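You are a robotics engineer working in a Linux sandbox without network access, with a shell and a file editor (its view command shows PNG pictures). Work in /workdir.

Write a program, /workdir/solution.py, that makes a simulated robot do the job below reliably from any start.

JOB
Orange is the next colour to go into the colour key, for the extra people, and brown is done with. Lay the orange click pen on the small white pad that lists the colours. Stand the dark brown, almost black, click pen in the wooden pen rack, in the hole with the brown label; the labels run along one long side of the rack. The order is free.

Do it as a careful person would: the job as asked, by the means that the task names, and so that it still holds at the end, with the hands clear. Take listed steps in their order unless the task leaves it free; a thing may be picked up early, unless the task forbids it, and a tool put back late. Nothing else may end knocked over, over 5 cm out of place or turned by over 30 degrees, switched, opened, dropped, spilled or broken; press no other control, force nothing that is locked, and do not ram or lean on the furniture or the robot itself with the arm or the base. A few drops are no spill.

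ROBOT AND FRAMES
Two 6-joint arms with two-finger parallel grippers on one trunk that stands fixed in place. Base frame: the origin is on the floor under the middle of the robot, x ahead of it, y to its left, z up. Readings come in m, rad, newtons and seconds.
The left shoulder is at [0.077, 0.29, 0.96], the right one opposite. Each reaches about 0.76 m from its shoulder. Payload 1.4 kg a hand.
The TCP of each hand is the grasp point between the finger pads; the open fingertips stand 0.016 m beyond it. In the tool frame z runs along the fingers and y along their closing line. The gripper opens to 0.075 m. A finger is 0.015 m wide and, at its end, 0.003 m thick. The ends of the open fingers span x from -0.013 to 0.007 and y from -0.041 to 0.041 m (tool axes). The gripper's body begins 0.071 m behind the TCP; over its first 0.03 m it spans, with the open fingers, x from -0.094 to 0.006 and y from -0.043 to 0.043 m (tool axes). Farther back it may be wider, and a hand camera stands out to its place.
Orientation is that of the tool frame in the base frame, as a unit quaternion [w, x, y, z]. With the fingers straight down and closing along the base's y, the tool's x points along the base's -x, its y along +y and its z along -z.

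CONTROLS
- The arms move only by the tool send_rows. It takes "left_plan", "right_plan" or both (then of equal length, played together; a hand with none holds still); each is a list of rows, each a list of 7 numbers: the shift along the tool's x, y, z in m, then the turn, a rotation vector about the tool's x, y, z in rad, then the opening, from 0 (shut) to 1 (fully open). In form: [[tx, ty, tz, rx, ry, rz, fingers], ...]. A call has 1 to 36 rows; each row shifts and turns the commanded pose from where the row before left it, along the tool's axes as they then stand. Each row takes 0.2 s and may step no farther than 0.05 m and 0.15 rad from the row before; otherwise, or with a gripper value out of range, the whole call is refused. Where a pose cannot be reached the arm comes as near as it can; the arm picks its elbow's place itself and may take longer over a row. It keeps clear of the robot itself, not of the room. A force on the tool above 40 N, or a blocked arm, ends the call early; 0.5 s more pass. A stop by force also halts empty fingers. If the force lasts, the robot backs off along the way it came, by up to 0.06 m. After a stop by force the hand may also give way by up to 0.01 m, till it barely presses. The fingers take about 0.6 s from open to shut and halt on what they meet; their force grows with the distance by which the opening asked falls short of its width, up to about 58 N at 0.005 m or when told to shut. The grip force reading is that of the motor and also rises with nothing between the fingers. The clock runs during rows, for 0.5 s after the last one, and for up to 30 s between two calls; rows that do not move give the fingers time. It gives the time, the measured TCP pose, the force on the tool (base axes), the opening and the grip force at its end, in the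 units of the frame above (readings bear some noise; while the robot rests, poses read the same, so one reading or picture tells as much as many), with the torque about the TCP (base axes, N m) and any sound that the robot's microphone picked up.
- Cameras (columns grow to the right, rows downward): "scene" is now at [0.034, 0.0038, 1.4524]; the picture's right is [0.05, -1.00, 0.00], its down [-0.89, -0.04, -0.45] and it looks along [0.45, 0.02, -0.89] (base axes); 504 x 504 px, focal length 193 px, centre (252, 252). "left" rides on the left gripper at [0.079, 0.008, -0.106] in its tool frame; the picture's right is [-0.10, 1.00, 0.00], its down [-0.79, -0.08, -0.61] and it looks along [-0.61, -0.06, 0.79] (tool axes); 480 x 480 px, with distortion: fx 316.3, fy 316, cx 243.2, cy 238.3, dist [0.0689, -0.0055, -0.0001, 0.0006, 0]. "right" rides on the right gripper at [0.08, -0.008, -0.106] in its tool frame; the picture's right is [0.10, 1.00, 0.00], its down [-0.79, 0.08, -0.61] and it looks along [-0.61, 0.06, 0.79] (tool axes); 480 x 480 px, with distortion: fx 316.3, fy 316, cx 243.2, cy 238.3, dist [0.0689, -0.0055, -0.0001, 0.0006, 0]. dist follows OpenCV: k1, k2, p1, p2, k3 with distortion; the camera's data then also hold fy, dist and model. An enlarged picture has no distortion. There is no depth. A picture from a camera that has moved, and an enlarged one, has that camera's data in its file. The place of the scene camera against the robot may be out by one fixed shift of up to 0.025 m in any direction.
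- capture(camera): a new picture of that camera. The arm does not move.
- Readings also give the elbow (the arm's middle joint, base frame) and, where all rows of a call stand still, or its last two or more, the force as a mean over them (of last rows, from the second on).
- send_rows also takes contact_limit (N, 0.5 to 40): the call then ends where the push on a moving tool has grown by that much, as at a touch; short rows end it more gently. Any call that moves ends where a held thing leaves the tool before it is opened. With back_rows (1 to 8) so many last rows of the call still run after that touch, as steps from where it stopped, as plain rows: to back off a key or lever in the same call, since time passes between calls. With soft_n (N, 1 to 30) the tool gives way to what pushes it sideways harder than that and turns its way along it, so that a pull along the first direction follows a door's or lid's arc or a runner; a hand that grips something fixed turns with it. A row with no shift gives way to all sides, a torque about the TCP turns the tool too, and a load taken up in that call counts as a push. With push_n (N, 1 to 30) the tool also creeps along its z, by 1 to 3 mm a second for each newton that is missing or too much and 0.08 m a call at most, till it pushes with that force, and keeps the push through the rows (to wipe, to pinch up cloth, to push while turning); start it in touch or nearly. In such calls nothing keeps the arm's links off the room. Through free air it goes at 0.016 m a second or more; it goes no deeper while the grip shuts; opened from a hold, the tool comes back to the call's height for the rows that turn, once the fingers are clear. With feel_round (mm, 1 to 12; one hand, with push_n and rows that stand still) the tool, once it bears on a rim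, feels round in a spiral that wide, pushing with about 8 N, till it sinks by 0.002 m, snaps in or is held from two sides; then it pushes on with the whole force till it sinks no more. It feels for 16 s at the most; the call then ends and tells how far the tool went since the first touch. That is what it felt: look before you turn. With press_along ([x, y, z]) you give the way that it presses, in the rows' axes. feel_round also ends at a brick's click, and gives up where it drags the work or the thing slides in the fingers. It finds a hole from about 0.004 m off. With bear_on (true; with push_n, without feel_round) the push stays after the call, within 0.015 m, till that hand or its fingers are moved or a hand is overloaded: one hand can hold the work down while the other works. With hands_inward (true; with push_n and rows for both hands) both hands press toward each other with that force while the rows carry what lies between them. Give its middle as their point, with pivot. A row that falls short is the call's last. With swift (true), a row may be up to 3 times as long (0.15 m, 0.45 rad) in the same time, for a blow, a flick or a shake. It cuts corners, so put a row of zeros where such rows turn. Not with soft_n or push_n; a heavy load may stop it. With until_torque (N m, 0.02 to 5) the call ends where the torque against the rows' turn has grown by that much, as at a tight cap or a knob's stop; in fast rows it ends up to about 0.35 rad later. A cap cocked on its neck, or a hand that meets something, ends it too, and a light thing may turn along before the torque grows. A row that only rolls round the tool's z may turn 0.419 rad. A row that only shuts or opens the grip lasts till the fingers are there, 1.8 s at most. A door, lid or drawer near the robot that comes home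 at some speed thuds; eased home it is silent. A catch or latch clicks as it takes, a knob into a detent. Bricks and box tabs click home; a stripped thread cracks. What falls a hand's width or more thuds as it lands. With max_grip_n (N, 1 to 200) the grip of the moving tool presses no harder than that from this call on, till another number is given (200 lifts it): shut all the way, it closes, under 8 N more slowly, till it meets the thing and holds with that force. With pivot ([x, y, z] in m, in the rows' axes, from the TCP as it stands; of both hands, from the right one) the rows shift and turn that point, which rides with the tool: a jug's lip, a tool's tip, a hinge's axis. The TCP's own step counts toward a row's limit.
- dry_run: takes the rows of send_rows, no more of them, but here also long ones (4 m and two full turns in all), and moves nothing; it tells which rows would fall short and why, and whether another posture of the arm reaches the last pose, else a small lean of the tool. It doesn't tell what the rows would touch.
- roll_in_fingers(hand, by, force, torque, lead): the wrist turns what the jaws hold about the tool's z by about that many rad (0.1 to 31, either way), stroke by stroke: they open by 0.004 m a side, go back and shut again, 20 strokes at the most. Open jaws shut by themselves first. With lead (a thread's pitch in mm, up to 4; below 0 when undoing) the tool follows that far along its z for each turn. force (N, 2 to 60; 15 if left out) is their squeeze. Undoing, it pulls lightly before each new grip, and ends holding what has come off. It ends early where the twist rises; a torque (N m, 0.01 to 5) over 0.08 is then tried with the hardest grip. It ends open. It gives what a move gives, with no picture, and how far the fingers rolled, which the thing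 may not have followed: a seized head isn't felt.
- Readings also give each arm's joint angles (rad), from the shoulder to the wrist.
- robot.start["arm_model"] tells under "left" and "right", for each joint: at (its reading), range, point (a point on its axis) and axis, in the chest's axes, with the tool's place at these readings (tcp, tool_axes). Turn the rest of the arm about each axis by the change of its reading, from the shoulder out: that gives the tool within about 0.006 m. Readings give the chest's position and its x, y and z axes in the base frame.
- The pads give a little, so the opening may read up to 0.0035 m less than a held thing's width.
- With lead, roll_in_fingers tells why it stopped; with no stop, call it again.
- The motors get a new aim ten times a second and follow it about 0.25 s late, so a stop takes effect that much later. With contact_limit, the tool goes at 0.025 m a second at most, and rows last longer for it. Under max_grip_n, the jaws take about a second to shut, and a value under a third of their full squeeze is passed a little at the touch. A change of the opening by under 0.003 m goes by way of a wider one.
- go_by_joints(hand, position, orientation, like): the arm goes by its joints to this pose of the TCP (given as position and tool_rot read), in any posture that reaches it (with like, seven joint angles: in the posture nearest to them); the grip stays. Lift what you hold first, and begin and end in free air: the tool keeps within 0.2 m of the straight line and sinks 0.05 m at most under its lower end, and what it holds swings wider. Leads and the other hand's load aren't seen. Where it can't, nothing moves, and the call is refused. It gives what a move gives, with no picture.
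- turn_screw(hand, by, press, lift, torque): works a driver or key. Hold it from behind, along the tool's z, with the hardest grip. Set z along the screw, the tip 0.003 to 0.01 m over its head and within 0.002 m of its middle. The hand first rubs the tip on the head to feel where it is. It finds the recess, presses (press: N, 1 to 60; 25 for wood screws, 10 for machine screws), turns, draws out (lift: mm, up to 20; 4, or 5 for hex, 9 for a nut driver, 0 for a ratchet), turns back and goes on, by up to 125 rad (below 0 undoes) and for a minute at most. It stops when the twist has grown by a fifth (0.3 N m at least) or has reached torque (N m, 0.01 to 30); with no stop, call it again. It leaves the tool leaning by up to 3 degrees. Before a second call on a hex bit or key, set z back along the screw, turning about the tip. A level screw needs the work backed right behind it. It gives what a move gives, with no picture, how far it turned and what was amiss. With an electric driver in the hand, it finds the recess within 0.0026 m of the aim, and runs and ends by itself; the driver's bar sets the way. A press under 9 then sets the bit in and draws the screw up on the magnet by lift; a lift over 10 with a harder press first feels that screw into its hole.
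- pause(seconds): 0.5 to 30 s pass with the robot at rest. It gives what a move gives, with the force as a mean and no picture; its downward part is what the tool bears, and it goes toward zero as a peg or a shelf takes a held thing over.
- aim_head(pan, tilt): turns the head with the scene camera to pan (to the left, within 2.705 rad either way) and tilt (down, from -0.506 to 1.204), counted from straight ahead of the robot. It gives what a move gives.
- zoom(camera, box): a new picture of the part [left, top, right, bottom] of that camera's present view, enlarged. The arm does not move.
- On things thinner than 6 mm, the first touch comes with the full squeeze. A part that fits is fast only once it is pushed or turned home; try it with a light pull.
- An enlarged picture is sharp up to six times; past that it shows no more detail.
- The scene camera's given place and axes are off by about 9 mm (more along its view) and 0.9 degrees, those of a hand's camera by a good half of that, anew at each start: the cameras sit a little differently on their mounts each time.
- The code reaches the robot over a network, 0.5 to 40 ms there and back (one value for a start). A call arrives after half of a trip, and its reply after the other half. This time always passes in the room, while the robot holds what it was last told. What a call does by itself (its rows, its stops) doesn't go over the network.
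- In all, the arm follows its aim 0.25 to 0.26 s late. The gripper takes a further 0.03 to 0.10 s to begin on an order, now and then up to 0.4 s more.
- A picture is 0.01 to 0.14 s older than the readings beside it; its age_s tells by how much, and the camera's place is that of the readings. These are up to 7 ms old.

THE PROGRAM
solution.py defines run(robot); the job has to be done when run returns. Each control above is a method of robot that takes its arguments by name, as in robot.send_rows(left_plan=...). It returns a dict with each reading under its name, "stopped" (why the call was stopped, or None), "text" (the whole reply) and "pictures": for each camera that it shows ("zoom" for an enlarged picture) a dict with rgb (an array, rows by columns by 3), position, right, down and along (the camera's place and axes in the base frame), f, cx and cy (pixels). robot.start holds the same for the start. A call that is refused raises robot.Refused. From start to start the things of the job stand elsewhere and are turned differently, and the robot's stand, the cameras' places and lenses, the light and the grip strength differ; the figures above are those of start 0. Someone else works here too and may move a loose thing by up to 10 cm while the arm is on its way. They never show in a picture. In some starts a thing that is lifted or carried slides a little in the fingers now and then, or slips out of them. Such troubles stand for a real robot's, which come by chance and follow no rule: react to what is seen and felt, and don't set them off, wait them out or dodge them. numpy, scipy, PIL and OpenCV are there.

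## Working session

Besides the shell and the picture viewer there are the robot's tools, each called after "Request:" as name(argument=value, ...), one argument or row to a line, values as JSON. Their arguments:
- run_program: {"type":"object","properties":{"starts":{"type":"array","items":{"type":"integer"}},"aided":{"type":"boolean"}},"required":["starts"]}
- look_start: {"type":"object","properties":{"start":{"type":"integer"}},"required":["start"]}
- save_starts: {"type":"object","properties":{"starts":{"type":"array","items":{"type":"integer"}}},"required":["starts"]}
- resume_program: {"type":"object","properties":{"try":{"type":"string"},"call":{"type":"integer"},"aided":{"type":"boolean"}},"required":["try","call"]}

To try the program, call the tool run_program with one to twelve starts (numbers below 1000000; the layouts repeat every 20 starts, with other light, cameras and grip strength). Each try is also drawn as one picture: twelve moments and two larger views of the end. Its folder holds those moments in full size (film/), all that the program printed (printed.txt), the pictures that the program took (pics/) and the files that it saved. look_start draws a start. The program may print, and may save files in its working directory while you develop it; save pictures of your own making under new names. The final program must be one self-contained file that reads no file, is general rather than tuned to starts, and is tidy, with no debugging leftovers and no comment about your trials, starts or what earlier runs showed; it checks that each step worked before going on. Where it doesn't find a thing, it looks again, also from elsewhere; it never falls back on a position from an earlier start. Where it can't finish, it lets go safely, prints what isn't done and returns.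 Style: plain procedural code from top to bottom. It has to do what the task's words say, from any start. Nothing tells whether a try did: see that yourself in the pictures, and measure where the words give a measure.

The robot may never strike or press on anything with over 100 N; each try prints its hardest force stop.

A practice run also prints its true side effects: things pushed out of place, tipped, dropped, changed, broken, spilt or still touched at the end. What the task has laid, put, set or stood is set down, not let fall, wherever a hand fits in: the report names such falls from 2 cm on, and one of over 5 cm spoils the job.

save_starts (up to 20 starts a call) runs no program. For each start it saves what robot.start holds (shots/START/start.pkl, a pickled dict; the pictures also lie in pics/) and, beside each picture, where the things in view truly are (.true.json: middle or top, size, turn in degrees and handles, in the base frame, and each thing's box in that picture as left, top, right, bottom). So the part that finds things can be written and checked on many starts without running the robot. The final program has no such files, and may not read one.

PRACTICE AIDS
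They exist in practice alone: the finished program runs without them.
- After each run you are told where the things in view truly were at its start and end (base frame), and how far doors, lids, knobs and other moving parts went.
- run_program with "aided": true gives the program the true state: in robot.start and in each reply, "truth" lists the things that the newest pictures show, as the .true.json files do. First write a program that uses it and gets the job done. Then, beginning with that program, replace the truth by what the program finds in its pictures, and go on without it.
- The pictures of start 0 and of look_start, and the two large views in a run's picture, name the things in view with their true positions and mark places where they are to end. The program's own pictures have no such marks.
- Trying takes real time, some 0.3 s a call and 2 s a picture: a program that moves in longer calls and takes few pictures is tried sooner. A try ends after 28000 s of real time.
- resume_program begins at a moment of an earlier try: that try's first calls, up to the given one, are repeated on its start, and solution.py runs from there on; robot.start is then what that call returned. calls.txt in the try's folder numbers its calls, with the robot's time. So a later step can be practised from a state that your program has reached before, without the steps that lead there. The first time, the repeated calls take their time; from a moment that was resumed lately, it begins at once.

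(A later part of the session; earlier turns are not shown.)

```bash
cd /workdir; sed -n 1,460p main.py
```

```text
"""Lay the orange pen on the colour key pad and stand the brown pen in the rack.

The head camera makes a map of the desk. The hand cameras find their true pose in that
map from the wood grain, which takes out the error of the arms' readings. Both the head
camera and the left hand's camera watch the brown pen on its way into the hole.
"""
from contextlib import suppress

import cv2
import numpy as np
from scipy.optimize import least_squares
from scipy.spatial.transform import Rotation

UP = np.array([0.0, 0.0, 1.0])
DEG = np.pi / 180

# Sizes of the things, in m. Places along a pen are counted from its tip.
DESK = 0.76
PEN_RADIUS, PEN_LENGTH, PEN_MIDDLE = 0.005, 0.143, 0.069
PAD_HALF, PAD_THICKNESS = np.array([0.0745, 0.0525]), 0.007
RACK_HALF, RACK_FOOT_HALF = np.array([0.11, 0.019]), np.array([0.11, 0.036])
RACK_TOP, HOLE_HALF, HOLE_DEPTH = DESK + 0.058, 0.007, 0.048
HOLES = (np.arange(8) - 3.5) * 0.026

# The hand, in its tool frame, and the arm.
FULL_OPENING, PICK_OPENING, GRIP_FORCE = 0.075, 0.03, 30
PINCH = np.array([0.0005, 0.0, 0.0115])
FINGERTIP_CORNER, FINGERTIP_SPAN = np.array([0.005, 0.0, 0.016]), 0.080
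FINGERS_DOWN = np.diag([-1.0, 1.0, -1.0])
PARK = {"left": np.array([0.25, 0.47, 1.0]), "right": np.array([0.25, -0.47, 1.0])}
LOOKOUTS = np.array([[0.30, 0.32, 0.96], [0.44, 0.34, 0.95], [0.54, 0.26, 0.94], [0.52, 0.13, 0.95], [0.34, 0.08, 0.97]])
TRUNK_FRONT, TRUNK_TOP = 0.178, 0.89
JOINTS = [0, 1, 3, 4, 5, 6]
STICTION = np.array([0.005, 0.020, 0.018, 0.009, 0.005, 0.005])
DITHER = STICTION * [1, 1, -1, 1, 1, 1]
HOVER, CARRY, SKIM = 0.08, 0.04, 0.014
WATCH_DISTANCE = 0.35

# What it costs a plan to lay a pen down on the way and take it anew; a barely reachable pose costs 3.
DETOUR_COST = 1.5

# The map of the desk: one cell is a millimetre, rows run along x and columns along y.
CELL, MAP_ORIGIN, MAP_SHAPE = 0.001, np.array([0.10, -0.60]), (800, 1200)


class Trouble(Exception):
    """A step did not work out, and the job has to go on from a fresh look at the desk."""


# ---------------------------------------------------------------- geometry

def unit(v):
    return v / np.linalg.norm(v, axis=-1, keepdims=True)


def heading(yaw):
    return np.stack([np.cos(yaw), np.sin(yaw), np.zeros_like(yaw)], -1)


def yaw_of(v):
    return np.arctan2(v[..., 1], v[..., 0])


def angle_between(a, b):
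    return np.arccos(np.clip(np.sum(unit(a) * unit(b), -1), -1, 1))


def about(axis, angle):
    """Rotation matrices about the x (0), y (1) or z (2) axis."""
    i, j = (axis + 1) % 3, (axis + 2) % 3
    m = np.zeros(np.shape(angle) + (3, 3))
    m[..., axis, axis] = 1
    m[..., i, i] = m[..., j, j] = np.cos(angle)
    m[..., j, i] = np.sin(angle)
    m[..., i, j] = -np.sin(angle)
    return m


def rotated(rot, v):
    return (rot @ np.asarray(v)[..., None])[..., 0]


def rotvec(rot):
    return Rotation.from_matrix(rot).as_rotvec()


def matrix(vector):
    return Rotation.from_rotvec(vector).as_matrix()


def grid(*values):
    """Every combination of the values, one to a row."""
    return np.stack(np.meshgrid(*values, indexing="ij"), -1).reshape(-1, len(values))


def ramp(x, zero, one):
    return np.clip((x - zero) / (one - zero), 0, 1)


def pen_frame(axis, back):
    """A pen's frame: x towards its tip, z towards the side from which the hand holds it."""
    axis, back = np.broadcast_arrays(unit(axis), back)
    side = unit(np.cross(back, axis))
    return np.stack([axis, side, np.cross(axis, side)], -1)


def middle_of(pen):
    return pen["tip"] - PEN_MIDDLE * pen["axis"]


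def on_thing(pose, local, z):
    """Points given in the frame of a thing at (x, y, yaw), for one pose or for many."""
    x, y, yaw = (pose[..., i, None] for i in range(3))
    u, v = local[:, 0], local[:, 1]
    return np.stack(np.broadcast_arrays(x + u * np.cos(yaw) - v * np.sin(yaw),
                                        y + u * np.sin(yaw) + v * np.cos(yaw), z), -1)


def in_thing(pose, points):
    """The x and y of points in the frame of a thing at (x, y, yaw)."""
    return (points[..., :2] - pose[:2]) @ about(2, pose[2])[:2, :2]


def best_of(score, candidates, count=1):
    values = np.concatenate([score(candidates[i:i + 2000]) for i in range(0, len(candidates), 2000)])
    return candidates[np.argsort(-values)[:count]]


def polish(score, x, steps):
    """Climb to the nearest peak of a score; gives the place and the score there."""
    pattern = grid(*[[0, -1, 1]] * len(x)) * steps
    for scale in 0.5 ** np.arange(5):
        for _ in range(12):
            values = score(x + pattern * scale)
            k = values.argmax()
            x = x + pattern[k] * scale
            if k == 0:
                break
    return x, values[k]


def search(score, candidates, steps, count=8):
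    if len(candidates) == 0:
        return None, -np.inf
    return max((polish(score, x, steps) for x in best_of(score, candidates, count)), key=lambda r: r[1])


# ---------------------------------------------------------------- arm model

def read_arm(start, hand):
    """The arm's link lengths and limits, and the state that is kept for it."""
    model, chest = start["arm_model"][hand], np.array(start["chest position"])
    point, axis, at = np.array(model["point"]) + chest, np.array(model["axis"]), model["at"]
    sign = np.sign(axis[0, 2])
    out, fore = heading(sign * at[0]), point[4] - point[3]
    wrist = point[5] + axis[5] * ((point[6] - point[5]) @ axis[5])
    return {"name": hand, "sign": sign, "base": np.r_[point[0, :2], point[1, 2]],
            "shoulder": (point[1] - point[0]) @ out, "upper": np.linalg.norm(point[3] - point[1]),
            "fore": np.linalg.norm(fore), "bend": np.arctan2(fore @ out, fore[2]) - at[1] - at[3],
            "wrist": np.linalg.norm(wrist - point[4]),
            "tool": (model["tcp"] + chest - wrist) @ np.array(model["tool_axes"]),
            "limits": np.array(model["range"])[JOINTS].T,
            "sag": np.zeros(6), "opening": FULL_OPENING, "held": None,
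            "shift": np.zeros(3), "twist": np.eye(3), "eye": None}


def forward(arm, q):
    """The TCP's place and rotation at these joint angles."""
    plane, pitch = about(2, arm["sign"] * q[..., 0]), q[..., 1:4].sum(-1)
    links = ((arm["upper"], q[..., 1]), (arm["fore"], q[..., 1] + q[..., 2] + arm["bend"]), (arm["wrist"], pitch))
    out = arm["shoulder"] + sum(length * np.sin(angle) for length, angle in links)
    up = sum(length * np.cos(angle) for length, angle in links)
    rot = (plane @ about(1, pitch) @ about(0, arm["sign"] * (q[..., 4] - np.pi / 2))
           @ about(2, arm["sign"] * q[..., 5]))
    return arm["base"] + rotated(plane, np.stack([out, 0 * out, up], -1)) + rot @ arm["tool"], rot


def inverse(arm, place, rot):
    """Joint angles for a pose, and their least distance from a limit (below 0: out of reach)."""
    wrist = place - rot @ arm["tool"] - arm["base"]
    yaw = yaw_of(wrist)
    m = about(2, -yaw) @ rot
    pitch = np.arctan2(m[..., 0, 2], m[..., 2, 2]) % (2 * np.pi)
    out = np.hypot(wrist[..., 0], wrist[..., 1]) - arm["shoulder"] - arm["wrist"] * np.sin(pitch)
    up = wrist[..., 2] - arm["wrist"] * np.cos(pitch)
    cosine = (out ** 2 + up ** 2 - arm["upper"] ** 2 - arm["fore"] ** 2) / (2 * arm["upper"] * arm["fore"])
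    fold = np.arccos(np.clip(cosine, -1, 1))
    lift = np.arctan2(out, up) - np.arctan2(arm["fore"] * np.sin(fold), arm["upper"] + arm["fore"] * np.cos(fold))
    elbow = fold - arm["bend"]
    q = np.stack([arm["sign"] * yaw, lift, elbow, pitch - lift - elbow,
                  np.pi / 2 - arm["sign"] * np.arcsin(np.clip(m[..., 1, 2], -1, 1)),
                  arm["sign"] * np.arctan2(m[..., 1, 0], m[..., 1, 1])], -1)
    slack = np.minimum(q - arm["limits"][0], arm["limits"][1] - q).min(-1)
    return q, np.minimum(slack, (0.945 - cosine) * 2)


def slack_at(arm, place, rot):
    return inverse(arm, place - arm["shift"], rot)[1]


def joints_for(arm, place, rot):
    """Joint angles for a pose in the map. Near the limits the place goes before the rotation."""
    place, rot = place - arm["shift"], arm["twist"].T @ rot
    q = inverse(arm, place, rot)[0]
    low, high = arm["limits"][0] + [0.05, 0.05, 0.12, 0.05, 0.05, 0.05], arm["limits"][1] - 0.05
    if np.all((q > low) & (q < high)):
        return q

    def misfit(x):
        got_place, got_rot = forward(arm, x)
        return np.r_[(got_place - place) * 30, rotvec(got_rot @ rot.T)]

    return least_squares(misfit, np.clip(q, low + 0.01, high - 0.01), bounds=(low, high), xtol=1e-4).x


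def pose_in_map(arm, place, rot):
    return place + arm["shift"], arm["twist"] @ rot


def read_pose(job, arm):
    w, x, y, z = job["reading"][arm["name"] + "_tool_rot"]
    return np.array(job["reading"][arm["name"] + "_position"]), Rotation.from_quat([x, y, z, w]).as_matrix()


def tool_pose(job, arm):
    return pose_in_map(arm, *read_pose(job, arm))


def finger_corners(opening, side):
    inner = opening / 2
    return np.array([[x, side * y, z] for xs, ys, z in (((-0.004, 0.005), (inner, inner + 0.004), 0.016),
                                                       ((-0.06, 0.006), (inner, inner + 0.03), -0.055))
                     for x in xs for y in ys])


def hand_points(opening):
    """Points all over the fingers, the gripper's body and the camera."""
    corners = [finger_corners(opening, side) for side in (-1, 1)]
    fingers = [c[:4] + t * (c[4:] - c[:4]) for c in corners for t in np.linspace(0, 1, 5)]
    body = grid(np.linspace(-0.094, 0.006, 6), np.linspace(-0.05, 0.05, 6), [-0.071, -0.1])
    camera = grid([0.03, 0.065, 0.096], [-0.022, 0.022], [-0.092, -0.124])
    return np.concatenate(fingers + [body, camera])


def pen_points(tip, axis):
    return tip - np.linspace(0, PEN_LENGTH, 12)[:, None] * axis


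def rack_gap(job, points):
    """How far points are from the rack and from a pen that stands in it."""
    if job["rack"] is None:
        return np.full(points.shape[:-1], np.inf)
    flat, gaps = np.abs(in_thing(job["rack"], points)), []
    for half, top in ((RACK_HALF, RACK_TOP), (RACK_FOOT_HALF, DESK + 0.012)):
        outside = np.concatenate([flat - half, points[..., 2:] - top], -1)
        gaps.append(np.linalg.norm(np.maximum(outside, 0), axis=-1) + np.minimum(outside.max(-1), 0))
    if job["stands"]:
        away = points - job["hole"]
        away[..., 2] = np.maximum(away[..., 2] - (PEN_LENGTH - HOLE_DEPTH), 0)
        gaps.append(np.linalg.norm(away, axis=-1) - 0.015)
    return np.min(gaps, 0)


def placed(points, place, rot):
    """Points of the tool frame at one pose of the tool or at many."""
    return place[..., None, :] + points @ np.swapaxes(rot, -1, -2)


# ---------------------------------------------------------------- motion

def call(job, control, **arguments):
    try:
        reply = getattr(job["robot"], control)(**arguments)
    except job["robot"].Refused as refusal:
        raise Trouble(f"{control} was refused ({refusal})") from refusal
    if "left_position" in reply:
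        job["reading"] = reply
    return reply


def reset_command(job, arm):
    """Put the commanded pose where the hand is, or just above, so that later rows start from a known pose."""
    place, rot = read_pose(job, arm)
    x, y, z, w = Rotation.from_matrix(rot).as_quat().tolist()
    for goal in place + [[0, 0, 0], [0, 0, 0.02], [0.015, 0, 0.04], [-0.015, 0, 0.04], [0, 0, 0]]:
        arm["q"] = inverse(arm, goal, rot)[0]
        with suppress(Trouble):
            call(job, "go_by_joints", hand=arm["name"], position=goal.tolist(), orientation=[w, x, y, z],
                 like=job["reading"][arm["name"] + "_joint angles"])
            return


def send(job, arm, path, stride=0.03):
    """Command the arm through a list of joint angles."""
    q, rows, reached = arm["q"], [], []
    place, rot = forward(arm, q)
    for goal in path:
        goal_place, goal_rot = forward(arm, goal)
        count = int(max(np.linalg.norm(goal_place - place) / stride, np.abs(goal - q).max() / 0.13,
                        np.linalg.norm(rotvec(rot.T @ goal_rot)) / 0.125)) + 1
        for q in np.linspace(q, goal, count + 1)[1:]:
            next_place, next_rot = forward(arm, q)
            rows.append([*(rot.T @ (next_place - place)).tolist(), *rotvec(rot.T @ next_rot).tolist(),
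                         arm["opening"] / FULL_OPENING])
            reached.append(q)
            place, rot = next_place, next_rot
    for i in range(0, len(rows), 36):
        reply = call(job, "send_rows", **{arm["name"] + "_plan": rows[i:i + 36]})
        if reply["stopped"] or "out of reach" in reply["text"]:
            reset_command(job, arm)
            raise Trouble(f"the {arm['name']} arm stopped: {reply['stopped'] or 'out of reach'}")
        arm["q"] = reached[i:i + 36][-1]


def set_grip(job, arm, opening):
    arm["opening"] = opening
    call(job, "send_rows", max_grip_n=GRIP_FORCE, **{arm["name"] + "_plan": [[0] * 6 + [opening / FULL_OPENING]]})


def holds_pen(job, arm):
    return arm["opening"] == 0 and 0.003 < job["reading"][arm["name"] + "_width"] < 0.016


def check_hold(job, arm):
    if not holds_pen(job, arm):
        raise Trouble("the pen is not between the fingers")


def line(arm, start, place, rot, step=0.02):
    """Joint angles along a straight line from the pose at start to a pose in the map."""
    goal = joints_for(arm, place, rot)
    first = pose_in_map(arm, *forward(arm, start))[0]
    count = int(max(np.linalg.norm(place - first) / step, np.abs(goal - start).max() / 0.1)) + 1
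    share = np.linspace(0, 1, count + 1)[1:, None]
    rots = pose_in_map(arm, *forward(arm, start + share * (goal - start)))[1]
    return [joints_for(arm, p, r) for p, r in zip(first + share * (place - first), rots)]


def shift_by(job, arm, offset, stride=0.015):
    place, rot = pose_in_map(arm, *forward(arm, arm["q"]))
    send(job, arm, line(arm, arm["q"], place + offset, rot), stride)


def travel(job, arm, place, rot):
    """Go to a pose in free air, no higher on the way than the desk and the rack call for."""
    points = hand_points(arm["opening"])
    if arm["held"] is not None:
        points = np.r_[points, pen_points(arm["held"]["tip"], arm["held"]["frame"][:, 0])]
    first, first_rot = pose_in_map(arm, *forward(arm, arm["q"]))

    def gaps(path):
        cloud = placed(points, *pose_in_map(arm, *forward(arm, np.array(path))))
        return np.c_[rack_gap(job, cloud).min(-1), cloud[..., 2].min(-1) - DESK - 0.01]

    wanted = np.minimum(gaps([arm["q"], joints_for(arm, place, rot)]).min(0) - 0.004, 0.025)
    options = []
    for rise in np.arange(0, 0.17, 0.02):
        path = line(arm, arm["q"], first + rise * UP, first_rot) if rise else [arm["q"]]
        if arm["held"] is None:
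            goal = joints_for(arm, place + rise * UP, rot)
            path += list(np.linspace(path[-1], goal, int(np.abs(goal - path[-1]).max() / 0.1) + 2)[1:])
        else:
            path += line(arm, path[-1], place + rise * UP, rot)
        path += line(arm, path[-1], place, rot) if rise else []
        options.append(((gaps(path) - wanted).min(), path))
        if options[-1][0] >= 0:
            break
    send(job, arm, max(options, key=lambda option: option[0])[1])


def settle(job, arm, place, rot, tolerance=0.0015):
    """Come to rest exactly at a near pose. A fading dither frees the joints from their friction."""
    goal = joints_for(arm, place, rot)
    for _ in range(3):
        aim = goal + arm["sag"]
        send(job, arm, [aim + DITHER * 1.5 * (1 - 0.07 * i) * (-1) ** i for i in range(10)] + [aim])
        miss = goal - inverse(arm, *read_pose(job, arm))[0]
        arm["sag"] = np.clip(arm["sag"] + 0.5 * miss, -STICTION, STICTION)
        if np.linalg.norm(read_pose(job, arm)[0] - forward(arm, goal)[0]) < tolerance:
            break


def glide(job, arm, place, rot):
    """Go slowly and straight to a near pose, with each joint's friction allowed for."""
    start = inverse(arm, *read_pose(job, arm))[0]
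    path = line(arm, start, place, rot, step=0.004)
    lead = 0.65 * STICTION * np.clip((path[-1] - start) / (0.4 * STICTION), -1, 1)
    send(job, arm, [q + arm["sag"] + lead for q in path])


def touch_down(job, arm, place, rot, surface):
    """Lower the hand till a fingertip rests lightly on the surface, and give the gap that is left."""
    tips = np.concatenate([finger_corners(max(arm["opening"], 2 * PEN_RADIUS), side)[:4] for side in (-1, 1)])

    def height(at, turned):
        return placed(tips, at, turned)[:, 2].min() - surface

    glide(job, arm, place - (height(place, rot) + 0.001) * UP, rot)
    gap = height(*tool_pose(job, arm))
    if 0.0008 < gap < 0.006:
        shift_by(job, arm, -min(gap + 0.0005, 0.003) * UP)
    return gap


def park(job, arm):
    if np.linalg.norm(tool_pose(job, arm)[0] - PARK[arm["name"]]) > 0.05:
        travel(job, arm, PARK[arm["name"]] + arm["shift"], arm["twist"] @ FINGERS_DOWN)


# ---------------------------------------------------------------- pictures

def make_view(picture):
    """A picture with its camera, and maps of the colour classes in it."""
    u, _, v = np.linalg.svd(np.array([picture["right"], picture["down"], picture["along"]]))
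    rgb = cv2.GaussianBlur(picture["rgb"].astype(np.float32), (0, 0), 0.7)
    r, g, b = np.moveaxis(rgb, -1, 0)
    wood = (b + 4 < 0.5 * (r + 4)) & (g < 0.8 * r)
    r, g, b = np.moveaxis(rgb * np.float32(np.clip(100 / np.median(r[wood]), 0.7, 1.4) if wood.any() else 1), -1, 0)
    top = np.maximum(r, np.maximum(g, b))
    tint = (top - np.minimum(r, np.minimum(g, b))) / (top + 12)
    plain = ramp(tint, 0.48, 0.32)
    dark = plain * ramp(top, 135, 100)
    return {"axes": u @ v, "place": np.array(picture["position"], float), "rgb": rgb,
            "focal": np.array([picture["f"], picture.get("fy", picture["f"])]),
            "centre": np.array([picture["cx"], picture["cy"]]), "dist": picture.get("dist", [0, 0])[:2],
            "seen": np.ones_like(top), "wood": wood.astype(np.float32), "light": np.log(r + g + b + 20),
            "plain": plain * ramp((r - b) / (top + 12), 0.3, 0.2) + dark * ramp((r - b) / (top + 12), 0.2, 0.3),
            "dark": dark, "grey": dark * ramp((r - b) / (top + 12), 0.2, 0.08) * ramp(tint, 0.3, 0.2),
            "slate": ramp(tint, 0.40, 0.22) * ramp(top, 110, 80),
            "white": ramp(tint, 0.27, 0.19) * ramp(top, 95, 130), "pale": ramp(r, 130, 150) * ramp(b, 55, 75),
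            "gaudy": np.maximum(ramp(np.maximum(g, b) - r, 10, 28), ramp(r - 2.5 * g, 10, 40)),
            "orange": ramp(np.log(np.maximum(r - b, 1)), 4.0, 5.25) * ramp(np.abs(g / (r + 1) - 0.5), 0.22, 0.14)}


def project(view, points):
    v = (points - view["place"]) @ view["axes"].T
    x = v[..., :2] / np.maximum(v[..., 2:], 1e-3)
    r2 = np.minimum(np.sum(x * x, -1, keepdims=True), 4)
    return x * (1 + view["dist"][0] * r2 + view["dist"][1] * r2 ** 2) * view["focal"] + view["centre"]


def rays(view, pixels):
    x = bent = (pixels - view["centre"]) / view["focal"]
    for _ in range(5):
        r2 = np.sum(x * x, -1, keepdims=True)
        x = bent / (1 + view["dist"][0] * r2 + view["dist"][1] * r2 ** 2)
    return np.concatenate([x, np.ones_like(x[..., :1])], -1) @ view["axes"]


def at_height(origin, directions, z):
    return origin + directions * (z - origin[2]) / directions[..., 2:]


def sample(view, points, *layers):
    """The layers' values where the points show in the picture, and 0 outside of it."""
    pixels = (project(view, points) - 0.5).astype(np.float32).reshape(len(points), -1, 2)
    values = [cv2.remap(view[name], pixels, None, cv2.INTER_LINEAR) for name in layers]
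    return [v.reshape(points.shape[:-1] + v.shape[2:]) for v in values]
```

```bash
cd /workdir; sed -n 460,900p main.py
```

```text
def spots(z, step, near=None, reach=None):
    """A grid of points at a height: all over the map, or round a place."""
    low, high = MAP_ORIGIN, MAP_ORIGIN + CELL * (np.array(MAP_SHAPE) - 0.5)
    if near is not None:
        low, high = near[:2] - reach, near[:2] + reach
    x, y = np.meshgrid(np.arange(low[0], high[0], step), np.arange(low[1], high[1], step), indexing="ij")
    return np.stack([x, y, np.full_like(x, z)], -1)


def with_yaws(points, yaws):
    index = grid(np.arange(len(points)), np.arange(len(yaws)))
    return np.c_[points[index[:, 0], :2], yaws[index[:, 1]]]


def zoom_on(job, camera, view, point, times):
    """An enlarged picture round a point, taken from where the view was taken."""
    size = view["rgb"].shape[0]
    half = round(size / times / 2)
    u, v = (int(c) for c in np.clip(project(view, point), half, size - half))
    picture = call(job, "zoom", camera=camera, box=[u - half, v - half, u + half, v + half])["pictures"]["zoom"]
    return dict(make_view(picture), axes=view["axes"], place=view["place"].copy())


def hide(view, parts, margin):
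    """Mark as not seen what lies behind parts of the robot, each given by some of its pixels."""
    hidden = np.zeros(view["seen"].shape, np.uint8)
    for pixels in parts:
        cv2.fillConvexPoly(hidden, cv2.convexHull(pixels.clip(-9999, 9999).astype(np.int32)), 1)
    view["seen"] = 1 - cv2.dilate(hidden, np.ones((margin, margin))).astype(np.float32)


def scene_view(job):
    """The desk as the head sees it, pieced together from enlarged pictures."""
    size = job["head"]["rgb"].shape[0]
    side = size // 4
    tiles = [[call(job, "zoom", camera="scene", box=[u, v, u + side, v + side])["pictures"]["zoom"]
              for u in size // 2 - 3 * side // 2 + side * np.arange(3).astype(object)]
             for v in (size // 2 - side, size // 2)]
    rgb = np.vstack([np.hstack([tile["rgb"] for tile in row]) for row in tiles])
    view = dict(make_view(dict(tiles[0][0], rgb=rgb)), axes=job["head"]["axes"], place=job["head"]["place"].copy())
    hide(view, [project(view, placed(hand_points(FULL_OPENING), *tool_pose(job, arm))) for arm in job["arms"].values()], 61)
    return view


def grain_map(view, reach=np.inf):
    """The wood grain seen from straight above, and where it is seen."""
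    cells = spots(DESK, CELL)
    light, wood, seen = sample(view, cells, "light", "wood", "seen")
    usable = (wood * seen > 0.9) & (np.linalg.norm(cells - view["place"], axis=-1) < reach)
    usable = cv2.erode(usable.astype(np.uint8), np.ones((5, 5))).astype(np.float32)

    def smooth(image, sigma):
        return cv2.GaussianBlur(image * usable, (0, 0), sigma) / (cv2.GaussianBlur(usable, (0, 0), sigma) + 1e-4)

    band = smooth(light, 1) - smooth(light, 4)
    return band / np.sqrt(smooth(band * band, 8) + 1e-4) * usable, usable


def match_grain(job, view, reach):
    """Places on the desk as a view has them, and where the map has the same grain."""
    grain, usable = grain_map(view, 3.3 * (view["place"][2] - DESK))
    half = 16
    edge = half + reach
    whole = cv2.blur(usable, (2 * half + 1,) * 2)[edge:-edge, edge:-edge] > 0.8
    step = int(np.clip(np.sqrt(whole.sum() / 150), 6, 24))
    pairs = []
    for i, j in np.argwhere(whole[::step, ::step]) * step + edge:
        fit = cv2.matchTemplate(job["grain"][i - edge:i + edge + 1, j - edge:j + edge + 1],
                                grain[i - half:i + half + 1, j - half:j + half + 1], cv2.TM_CCORR)
        a, b = np.unravel_index(fit.argmax(), fit.shape)
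        if 0 < a < 2 * reach and 0 < b < 2 * reach and fit[a, b] > 0.15 * (2 * half + 1) ** 2:
            fine = [(t[2] - t[0]) / (2 * (2 * t[1] - t[0] - t[2])) for t in (fit[a - 1:a + 2, b], fit[a, b - 1:b + 2])]
            pairs.append([[i, j], [i + a + fine[0] - reach, j + b + fine[1] - reach]])
    if len(pairs) < 12:
        return None
    pairs = np.array(pairs)
    agree = cv2.findHomography(pairs[:, 0], pairs[:, 1], cv2.RANSAC, 2.5 if reach > 20 else 1.2, maxIters=5000)[1]
    pairs = pairs[agree[:, 0] > 0] * CELL + MAP_ORIGIN
    return (np.c_[pairs[:, 0], np.full(len(pairs), DESK)], pairs[:, 1]) if len(pairs) >= 10 else None


def register(job, view):
    """The view with its camera's true pose in the map, or None if the grain does not tell it."""
    axes, place = view["axes"], view["place"]
    for reach in (48, 10, 4):
        matches = match_grain(job, view, reach)
        if matches is None:
            return None
        sight = (matches[0] - view["place"]) @ view["axes"].T @ axes

        def misfit(x):
            hits = at_height(place + x[3:], sight @ matrix(x[:3]).T, DESK)
            return np.r_[(hits[:, :2] - matches[1]).ravel() / 0.0005, x[:3] / 0.04, x[3:] / 0.015]

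        fit = least_squares(misfit, np.zeros(6), loss="soft_l1")
        view = dict(view, axes=axes @ matrix(fit.x[:3]).T, place=place + fit.x[3:])
    sure = len(sight) >= 20 and np.sqrt(np.mean(fit.fun[:-6] ** 2)) < 2
    return view if sure and np.linalg.norm(fit.x[:3]) < 12 * DEG and np.linalg.norm(fit.x[3:]) < 0.06 else None


def find_fingertips(view):
    """The point midway between the open fingers' ends, in the camera's frame, or None."""
    big = cv2.resize(view["rgb"], None, fx=3, fy=3, interpolation=cv2.INTER_CUBIC)
    own = np.median(big[-150:], (0, 1))
    big *= own.mean() / own
    grey = (np.ptp(big, axis=-1) < 8 + 0.2 * big.max(-1)) & (big.mean(-1) < 2.2 * own.mean() + 15)
    labels = cv2.connectedComponents(cv2.morphologyEx(grey.astype(np.uint8), cv2.MORPH_OPEN, np.ones((5, 5))))[1]
    hand = (labels > 0) & (np.bincount(labels[-300:].ravel(), minlength=labels.max() + 1) > 20000)[labels]
    pixels = []
    for left, right in ((300, 720), (740, 1200)):
        rows, columns = np.nonzero(hand[420:, left:right])
        if len(rows) == 0:
            return None
        pixels.append([columns[rows < rows.min() + 9].mean() + left + 0.5, rows.min() + 420])
    a, b = rays(view, np.array(pixels) / 3)
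    depth = np.linalg.lstsq(np.c_[-a, b], FINGERTIP_SPAN * view["tool"][:, 1], rcond=None)[0]
    skew = np.linalg.norm(b * depth[1] - a * depth[0] - FINGERTIP_SPAN * view["tool"][:, 1])
    return view["axes"] @ (a * depth[0] + b * depth[1]) / 2 if skew < 0.002 else None


def hand_view(job, arm):
    picture = call(job, "capture", camera=arm["name"])["pictures"][arm["name"]]
    return dict(make_view(picture), tool=read_pose(job, arm)[1])


def calibrate_eye(job, arm):
    """Find how the hand's camera sits on its mount, from two pictures of the fingers against bare desk."""
    places = spots(DESK + 0.17, 0.03, PARK[arm["name"]], 0.45).reshape(-1, 3)
    room = cv2.distanceTransform(job["bare"].astype(np.uint8), cv2.DIST_L2, 3) * CELL
    behind_tips = room_at(room, places[:, None] + grid([0.1], [-0.09, 0.09], [0])).min(1)
    cost = (3 * ramp(behind_tips, 0.04, 0) + np.linalg.norm(places - PARK[arm["name"]], axis=-1)
            + 9 * ramp(slack_at(arm, places, np.tile(FINGERS_DOWN, (len(places), 1, 1))), 0.25, 0.1)
            + 9 * (places[:, 0] < PARK[arm["name"]][0]))
    found, arm["opening"] = [], FULL_OPENING
    for _ in range(8):
        spot = places[cost.argmin()]
        cost += np.linalg.norm(places - spot, axis=-1) < 0.05
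        travel(job, arm, spot, FINGERS_DOWN)
        view = hand_view(job, arm)
        tips, rot = find_fingertips(view), view["axes"] @ view["tool"]
        stated = view["axes"] @ (read_pose(job, arm)[0] - view["place"])
        if tips is None:
            continue
        place = tips - rot @ FINGERTIP_CORNER
        for other in found:
            if np.linalg.norm(other - place) < 0.0025:
                arm["eye"] = ((other + place) / 2, rot)
                return
        if np.linalg.norm(place - stated) < 0.03:
            found.append(place)
    arm["eye"] = (np.median(found + [stated], 0), rot)


def look(job, arm):
    """A picture of the hand's camera, placed in the map. It updates where the hand truly is."""
    view = hand_view(job, arm)
    eye_place, eye_rot = arm["eye"]
    own = dict(view, axes=eye_rot, place=-eye_place @ eye_rot)
    opening = job["reading"][arm["name"] + "_width"]
    body = grid([0, view["rgb"].shape[1]], [project(own, np.array([0.0, 0.0, -0.056]))[1], view["rgb"].shape[0]])
    hide(view, [project(own, finger_corners(opening, side)) for side in (-1, 1)] + [body], 7)
    place, rot = tool_pose(job, arm)
    guess = dict(view, axes=eye_rot @ rot.T, place=place - rot @ eye_rot.T @ eye_place)
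    view = register(job, guess)
    if view is None:
        return dict(guess, sure=False)
    place, rot = read_pose(job, arm)
    arm["shift"] = view["place"] + eye_place @ view["axes"] - place
    arm["twist"] = view["axes"].T @ eye_rot @ rot.T
    return dict(view, sure=True)


# ---------------------------------------------------------------- finding the things

def pen_radius(along):
    return np.interp(along, [-0.001, 0, 0.0114, 0.0115, 0.0415, 0.0416, 0.134, 0.135, 0.143, 0.144],
                     [0, 0.0015, 0.0042, 0.0052, 0.0052, 0.0049, 0.0049, 0.003, 0.003, 0])


def on_pen(view, tips, axes, along, across):
    """Points on the side of each pen that faces the camera, or beside the pen."""
    side = unit(np.cross(axes, tips - PEN_MIDDLE * axes - view["place"]))
    bulge = np.sqrt(np.maximum(pen_radius(along) ** 2 - across ** 2, 0))
    return tips[:, None] + np.c_[-along, across, bulge] @ np.stack([axes, side, np.cross(axes, side)], 1)


def pen_strips(view, tips, axes):
    """Two measures of a layer along a stretch of each pen: its mean, and how it stands out from either side."""
    def weighted(layer, first, last, count, across, weights):
        points = on_pen(view, tips, axes, *grid(np.linspace(first, last, count), across).T)
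        values, seen = (v.reshape(len(tips), count, -1) for v in sample(view, points, layer, "seen"))
        seen = (1 - seen) @ np.abs(weights) < 0.01
        return ((values @ weights * seen).sum(1) / np.maximum(seen.sum(1), 0.4 * count)).T

    def strip(layer, first, last, count, across=(-0.002, 0, 0.002)):
        return weighted(layer, first, last, count, across, np.full((len(across), 1), 1 / len(across)))[0]

    def stands_out(layer, first, last, count):
        return weighted(layer, first, last, count, np.linspace(-0.008, 0.008, 9),
                        np.array([[-0.5, 0]] * 2 + [[0.2, 0.2]] * 5 + [[0, -0.5]] * 2))

    return strip, stands_out


def lying_score(view, colour, tips, axes):
    """How well lying pens at these poses fit the picture, from 0 to about 1."""
    strip, stands_out = pen_strips(view, tips, axes)
    grip = np.maximum(stands_out("dark", 0.014, 0.040, 6), stands_out("grey", 0.014, 0.040, 6))
    if colour == "orange":
        barrel = stands_out("orange", 0.043, 0.091, 10)
    else:
        darker = ramp(-stands_out("light", 0.043, 0.091, 8), 0.15, 0.65) * strip("plain", 0.043, 0.091, 8)
        barrel = np.maximum(stands_out("plain", 0.043, 0.130, 12), darker)
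    grip, barrel = ([0.8, 0.2] @ np.sort(sides, 0) for sides in (grip, barrel))
    joint = strip("grey", 0.034, 0.0405, 4) - strip("grey", 0.0425, 0.049, 4)
    ends = (strip("plain", 0.001, 0.007, 4, [0]) - strip("plain", -0.007, -0.001, 4, [0])
            + strip("plain", 0.136, 0.142, 4, [0]) - strip("plain", 0.146, 0.152, 4, [0])) / 2
    way = strip("grey", 0.014, 0.040, 6) - strip("grey", 0.103, 0.129, 6)
    other = sum(strip(layer, 0.045, 0.130, 12, [-0.004, -0.002, 0, 0.002, 0.004])
                for layer in (["gaudy"] if colour == "orange" else ["gaudy", "orange"]))
    both = np.minimum(grip, barrel)
    return 0.5 * both + 0.1 * (grip + barrel + joint + ends + way) * ramp(both, 0, 0.3) - other


def grip_score(view, tips, axes):
    """How well the grey grips of held pens at these poses fit the picture, from 0 to about 1."""
    strip, stands_out = pen_strips(view, tips, axes)
    ends = (strip("slate", 0.0125, 0.020, 4) - strip("slate", 0.003, 0.0105, 4, [0])
            + strip("slate", 0.033, 0.0405, 4) - strip("slate", 0.0425, 0.050, 4)) / 2
    return 0.6 * stands_out("slate", 0.013, 0.040, 7).mean(0) + 0.4 * ends


def outline_score(view, tips, axes, first, last):
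    """How much the colour changes across both edges of a stretch of these pens, from 0 to 1."""
    along, side = grid(np.arange(first, last, 0.003), [-1, 1]).T
    inside, outside = (np.log(12 + sample(view, on_pen(view, tips, axes, along, side * (pen_radius(along) + margin)),
                                          "rgb")[0]) for margin in (-0.0008, 0.0008))
    return np.tanh(np.linalg.norm(inside - outside, axis=-1) / 0.6).mean(1)


def find_held_pen(views, guess, reach):
    """The upright pen near the guess, from two views of its lower half, or None."""
    def pose(x):
        axes = unit(guess["axis"] + x[..., 3:] @ np.eye(3)[:2])
        return x[..., :3] + 0.027 * axes, axes

    def score(x, outline):
        scores = [grip_score(view, *pose(x)) + (outline and outline_score(view, *pose(x), 0.004, 0.068))
                  for view in views]
        return np.min(scores, 0) + np.mean(scores, 0)

    offsets = np.arange(-reach, reach + 0.001, 0.0025)
    starts = grid(offsets, offsets, offsets[::2], [0], [0]) + np.r_[guess["tip"] - 0.027 * guess["axis"], 0, 0]
    x = search(lambda c: score(c, 0), starts, [0.0015, 0.0015, 0.002, 0.08, 0.08], count=5)[0]
    x = polish(lambda c: score(c, 1), x, [0.0005, 0.0005, 0.001, 0.03, 0.03])[0]
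    if min(grip_score(view, *pose(x[None]))[0] for view in views) < 0.35:
        return None
    return dict(zip(("tip", "axis"), pose(x)))


def standing_score(view, hole):
    """How much darker the rim behind a hole is than the rest of it, as where a pen stands in front."""
    turn = np.arange(-180, 180, 4) * DEG
    rim = hole + 0.0135 * heading(yaw_of(hole - view["place"]) + turn)
    light, seen = sample(view, rim, "light", "seen")
    return (np.median(light) - np.percentile(light[np.abs(turn) < 40 * DEG], 25)) * seen.min()


def surface_at(job, point):
    on_pad = job["pad"] is not None and np.all(np.abs(in_thing(job["pad"], point)) < PAD_HALF)
    return DESK + PAD_THICKNESS * on_pad


def find_pen(job, view, colour, expected=None):
    """The lying pen of that colour, or None. The search starts from the grey grips: all, or those near a pose."""
    near, yaws = None, np.arange(0, 360, 4) * DEG
    if expected is not None:
        near = expected["tip"] - 0.027 * expected["axis"]
        yaws = yaw_of(expected["axis"]) + np.arange(-12, 13, 3) * DEG
    points = spots(DESK + PEN_RADIUS, 0.003, near, 0.07)
    grey, seen = sample(view, points, "grey", "seen")
    grips = points[(cv2.blur(grey * seen, (3, 3)) > 0.4) & (cv2.blur(grey, (13, 13)) < 0.6)]

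    def pose(x, surface):
        axes = heading(x[..., 2])
        return x * [1, 1, 0] + (surface + PEN_RADIUS) * UP + 0.027 * axes, axes

    steps = [0.0015, 0.0015, 1.5 * DEG]
    x, score = search(lambda c: lying_score(view, colour, *pose(c, DESK)), with_yaws(grips, yaws), steps, count=20)
    if score < (0.55 if colour == "brown" and near is None else 0.3):
        return None
    tip, axis = pose(x, DESK)
    surface = surface_at(job, tip - PEN_MIDDLE * axis)
    if surface > DESK:
        x[:2] = at_height(view["place"], tip - 0.027 * axis - view["place"], surface + PEN_RADIUS)[:2]
        tip, axis = pose(polish(lambda c: lying_score(view, colour, *pose(c, surface)), x, steps)[0], surface)
    return {"tip": tip, "axis": axis}


def pad_score(view, poses):
    """How well the pad's outline fits, from -1 to 1: white just inside of its edges, and not outside."""
    def ring(margin, z):
        (a, b), along = PAD_HALF + margin, np.linspace(-0.85, 0.85, 9)
        local = np.r_[grid(along * a, [b]), grid(along * a, [-b]), grid([a], along * b), grid([-a], along * b)]
        return sample(view, on_thing(poses, local, z), "white", "seen")

    total = 0
    for margin in (0.002, 0.004, 0.007):
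        inside, seen_in = ring(-margin, DESK + PAD_THICKNESS)
        outside, seen_out = np.minimum(ring(margin, DESK + PAD_THICKNESS), ring(margin, DESK))
        total = total + ((inside - outside - 0.5) * seen_in * seen_out).mean(1)
    return total / 1.5


def find_pad(view, near=None):
    """The pad's x, y and the yaw of its long side, or None. Near a known place, part of it may be hidden."""
    points = spots(DESK + PAD_THICKNESS, 0.005, near, 0.15)
    white, seen = sample(view, points, "white", "seen")
    blank = cv2.morphologyEx(white * seen, cv2.MORPH_CLOSE, np.ones((5, 5)))
    middles = points[cv2.blur(blank, (15, 15)) > 0.5 * cv2.blur(seen, (15, 15)) + 0.05]
    starts = with_yaws(middles, np.arange(0, 180, 5) * DEG)
    pose, score = search(lambda c: pad_score(view, c), starts if near is None else np.r_[starts, [near]],
                         [0.002, 0.002, 2 * DEG])
    return pose if score > (0.7 if near is None else 0.22) else None


def rack_score(view, poses, z, across):
    """How much lighter the rack's top is than its holes, that far to both sides of their edges."""
    ways = np.array([[1, 0], [-1, 0], [0, 1], [0, -1]])
    edges = (ways * HOLE_HALF)[:, None] + ways[:, None, ::-1] * np.array([-0.003, 0, 0.003])[:, None]
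    light = []
    for offset in (across, -across):
        local = (np.c_[HOLES, 0 * HOLES][:, None, None] + edges + offset * ways[:, None]).reshape(-1, 2)
        value, seen = sample(view, on_thing(poses, local, z), "light", "seen")
        light.append(np.where(seen > 0.99, value, np.nan).reshape(len(poses), 8, 4, 3))
    contrast = np.nan_to_num(np.clip(light[0] - light[1], 0, 1.3)).mean(3)
    return (contrast.min(2) + contrast.mean(2)).mean(1) / 2


def refine_rack(view, pose):
    """The rack's best pose near the given one, and its score."""
    rough = polish(lambda c: rack_score(view, c, RACK_TOP, 0.003), pose, [0.002, 0.002, 1.5 * DEG])[0]
    offsets = grid(*[np.arange(-3, 4) * 0.001] * 2, [0])
    return search(lambda c: rack_score(view, c, RACK_TOP, 0.0008), np.r_[pose + offsets, rough + offsets],
                  [0.0005, 0.0005, 0.3 * DEG], count=3)


def find_rack(view):
    """The rack's x, y and the yaw of its long side, or None."""
    points = spots(RACK_TOP, 0.004)
    pale, white = sample(view, points, "pale", "white")
    wooden = (pale > 0.5) & (white < 0.5)
    middles = points[wooden & (cv2.blur(wooden.astype(np.float32), (7, 7)) < 0.93)]
    pose, score = search(lambda c: rack_score(view, c, RACK_TOP, 0.004),
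                         with_yaws(middles, np.arange(0, 180, 4) * DEG), [0.002, 0.002, 2 * DEG], count=30)
    if score < 0.3:
        return None
    shifts = on_thing(pose, grid(HOLES[2:7] - HOLES[4], [0]), pose[2])
    return max((refine_rack(view, shifted) for shifted in shifts), key=lambda r: r[1])[0]


def brown_hole(view, rack):
    """The middle of the opening of the hole with the brown label, or None if no such label shows."""
    side = np.sign(in_thing(rack, view["place"])[1])
    local = grid(HOLES, [side * RACK_HALF[1]])[:, None] + grid([-0.006, 0, 0.006], [0])
    band, text = (np.median(sample(view, on_thing(rack, local.reshape(-1, 2), RACK_TOP - depth).reshape(8, 3, 3),
                                   "rgb")[0], 1) for depth in (0.0135, 0.020))
    paper = np.median(text.max(1))
    r, g, b = (band / paper).T
    brown = (r > 0.15) & (r < 0.55) & (g > 0.38 * r) & (g < 0.8 * r) & (b < 0.65 * r)
    if np.sum((g > r) | (b > r)) < 2 or not brown.any():
        return None
    return on_thing(rack, grid(HOLES[brown], [0]), RACK_TOP)[r[brown].argmin()]


def calibrate_head(job, view, rack):
    """Correct the head camera's height, which sets the map's scale, by the spacing of the holes."""
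    def pose(x):
        way = x[:, :3] * [1, 1, 0] + RACK_TOP * UP - view["place"]
        return np.c_[(view["place"] + way * (1 + x[:, 3:] / way[:, 2:]))[:, :2], x[:, 2]]

    x = polish(lambda c: rack_score(view, pose(c), RACK_TOP + c[:, 3:], 0.0008), np.r_[rack, 0],
               [0.0004, 0.0004, 0.2 * DEG, 0.008])[0]
    job["head"]["place"][2] -= x[3]


def find_bare_desk(view):
    """The cells of the map in which the desk's deep red wood shows."""
    cells = spots(DESK, CELL)
    (r, _, b), orange = np.moveaxis(sample(view, cells, "rgb")[0], -1, 0), sample(view, cells, "orange")[0]
    blue = cv2.blur((b + 4) / (r + 4), (3, 3))
    wood = sample(view, cells, "wood")[0] > 0.5
    other = (blue > np.median(blue[wood]) + 0.17) | (orange > 0.8)
    return cv2.morphologyEx(other.astype(np.uint8), cv2.MORPH_OPEN, np.ones((3, 3))) == 0


def note_things(job, view):
    """Add to the job those of the missing things that this view shows."""
    if job["hole"] is None:
        rack = find_rack(view)
        if rack is not None:
            job.update(rack=rack, hole=brown_hole(view, rack))
    if job["pad"] is None:
        job["pad"] = find_pad(view)
    if job["watches"] and job["hole"] is not None and not job["stands"]:
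        job["stands"] = standing_score(view, job["hole"]) > 0.5
    for colour in ("orange",) if job["stands"] else ("orange", "brown"):
        job["pens"][colour] = job["pens"][colour] or find_pen(job, view, colour)


def all_found(job):
    return (all(thing is not None for thing in (job["pad"], job["hole"], job["pens"]["orange"]))
            and (job["stands"] or job["pens"]["brown"] is not None))


def survey(job):
    """Park both hands and find all the things anew."""
    for arm in job["arms"].values():
        park(job, arm)
    view = scene_view(job)
    rack = None if job["calibrated"] else find_rack(view)
    if rack is not None:
        calibrate_head(job, zoom_on(job, "scene", job["head"], np.r_[rack[:2], RACK_TOP], 5), rack)
        view["place"], job["calibrated"] = job["head"]["place"].copy(), True
    job.update(grain=grain_map(view)[0], bare=find_bare_desk(view), rack=None, hole=None, pad=None, stands=False,
               pens={"orange": None, "brown": None})
    note_things(job, view)


def look_around(job):
    """Seek what the head has not found with the hands' cameras, from several places."""
    for arm in job["arms"].values():
        arm["opening"] = FULL_OPENING
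        for place in LOOKOUTS * [1, np.sign(PARK[arm["name"]][1]), 1]:
            if not all_found(job):
                travel(job, arm, place, FINGERS_DOWN)
                view = look(job, arm)
                if view["sure"]:
                    note_things(job, view)
        park(job, arm)
```

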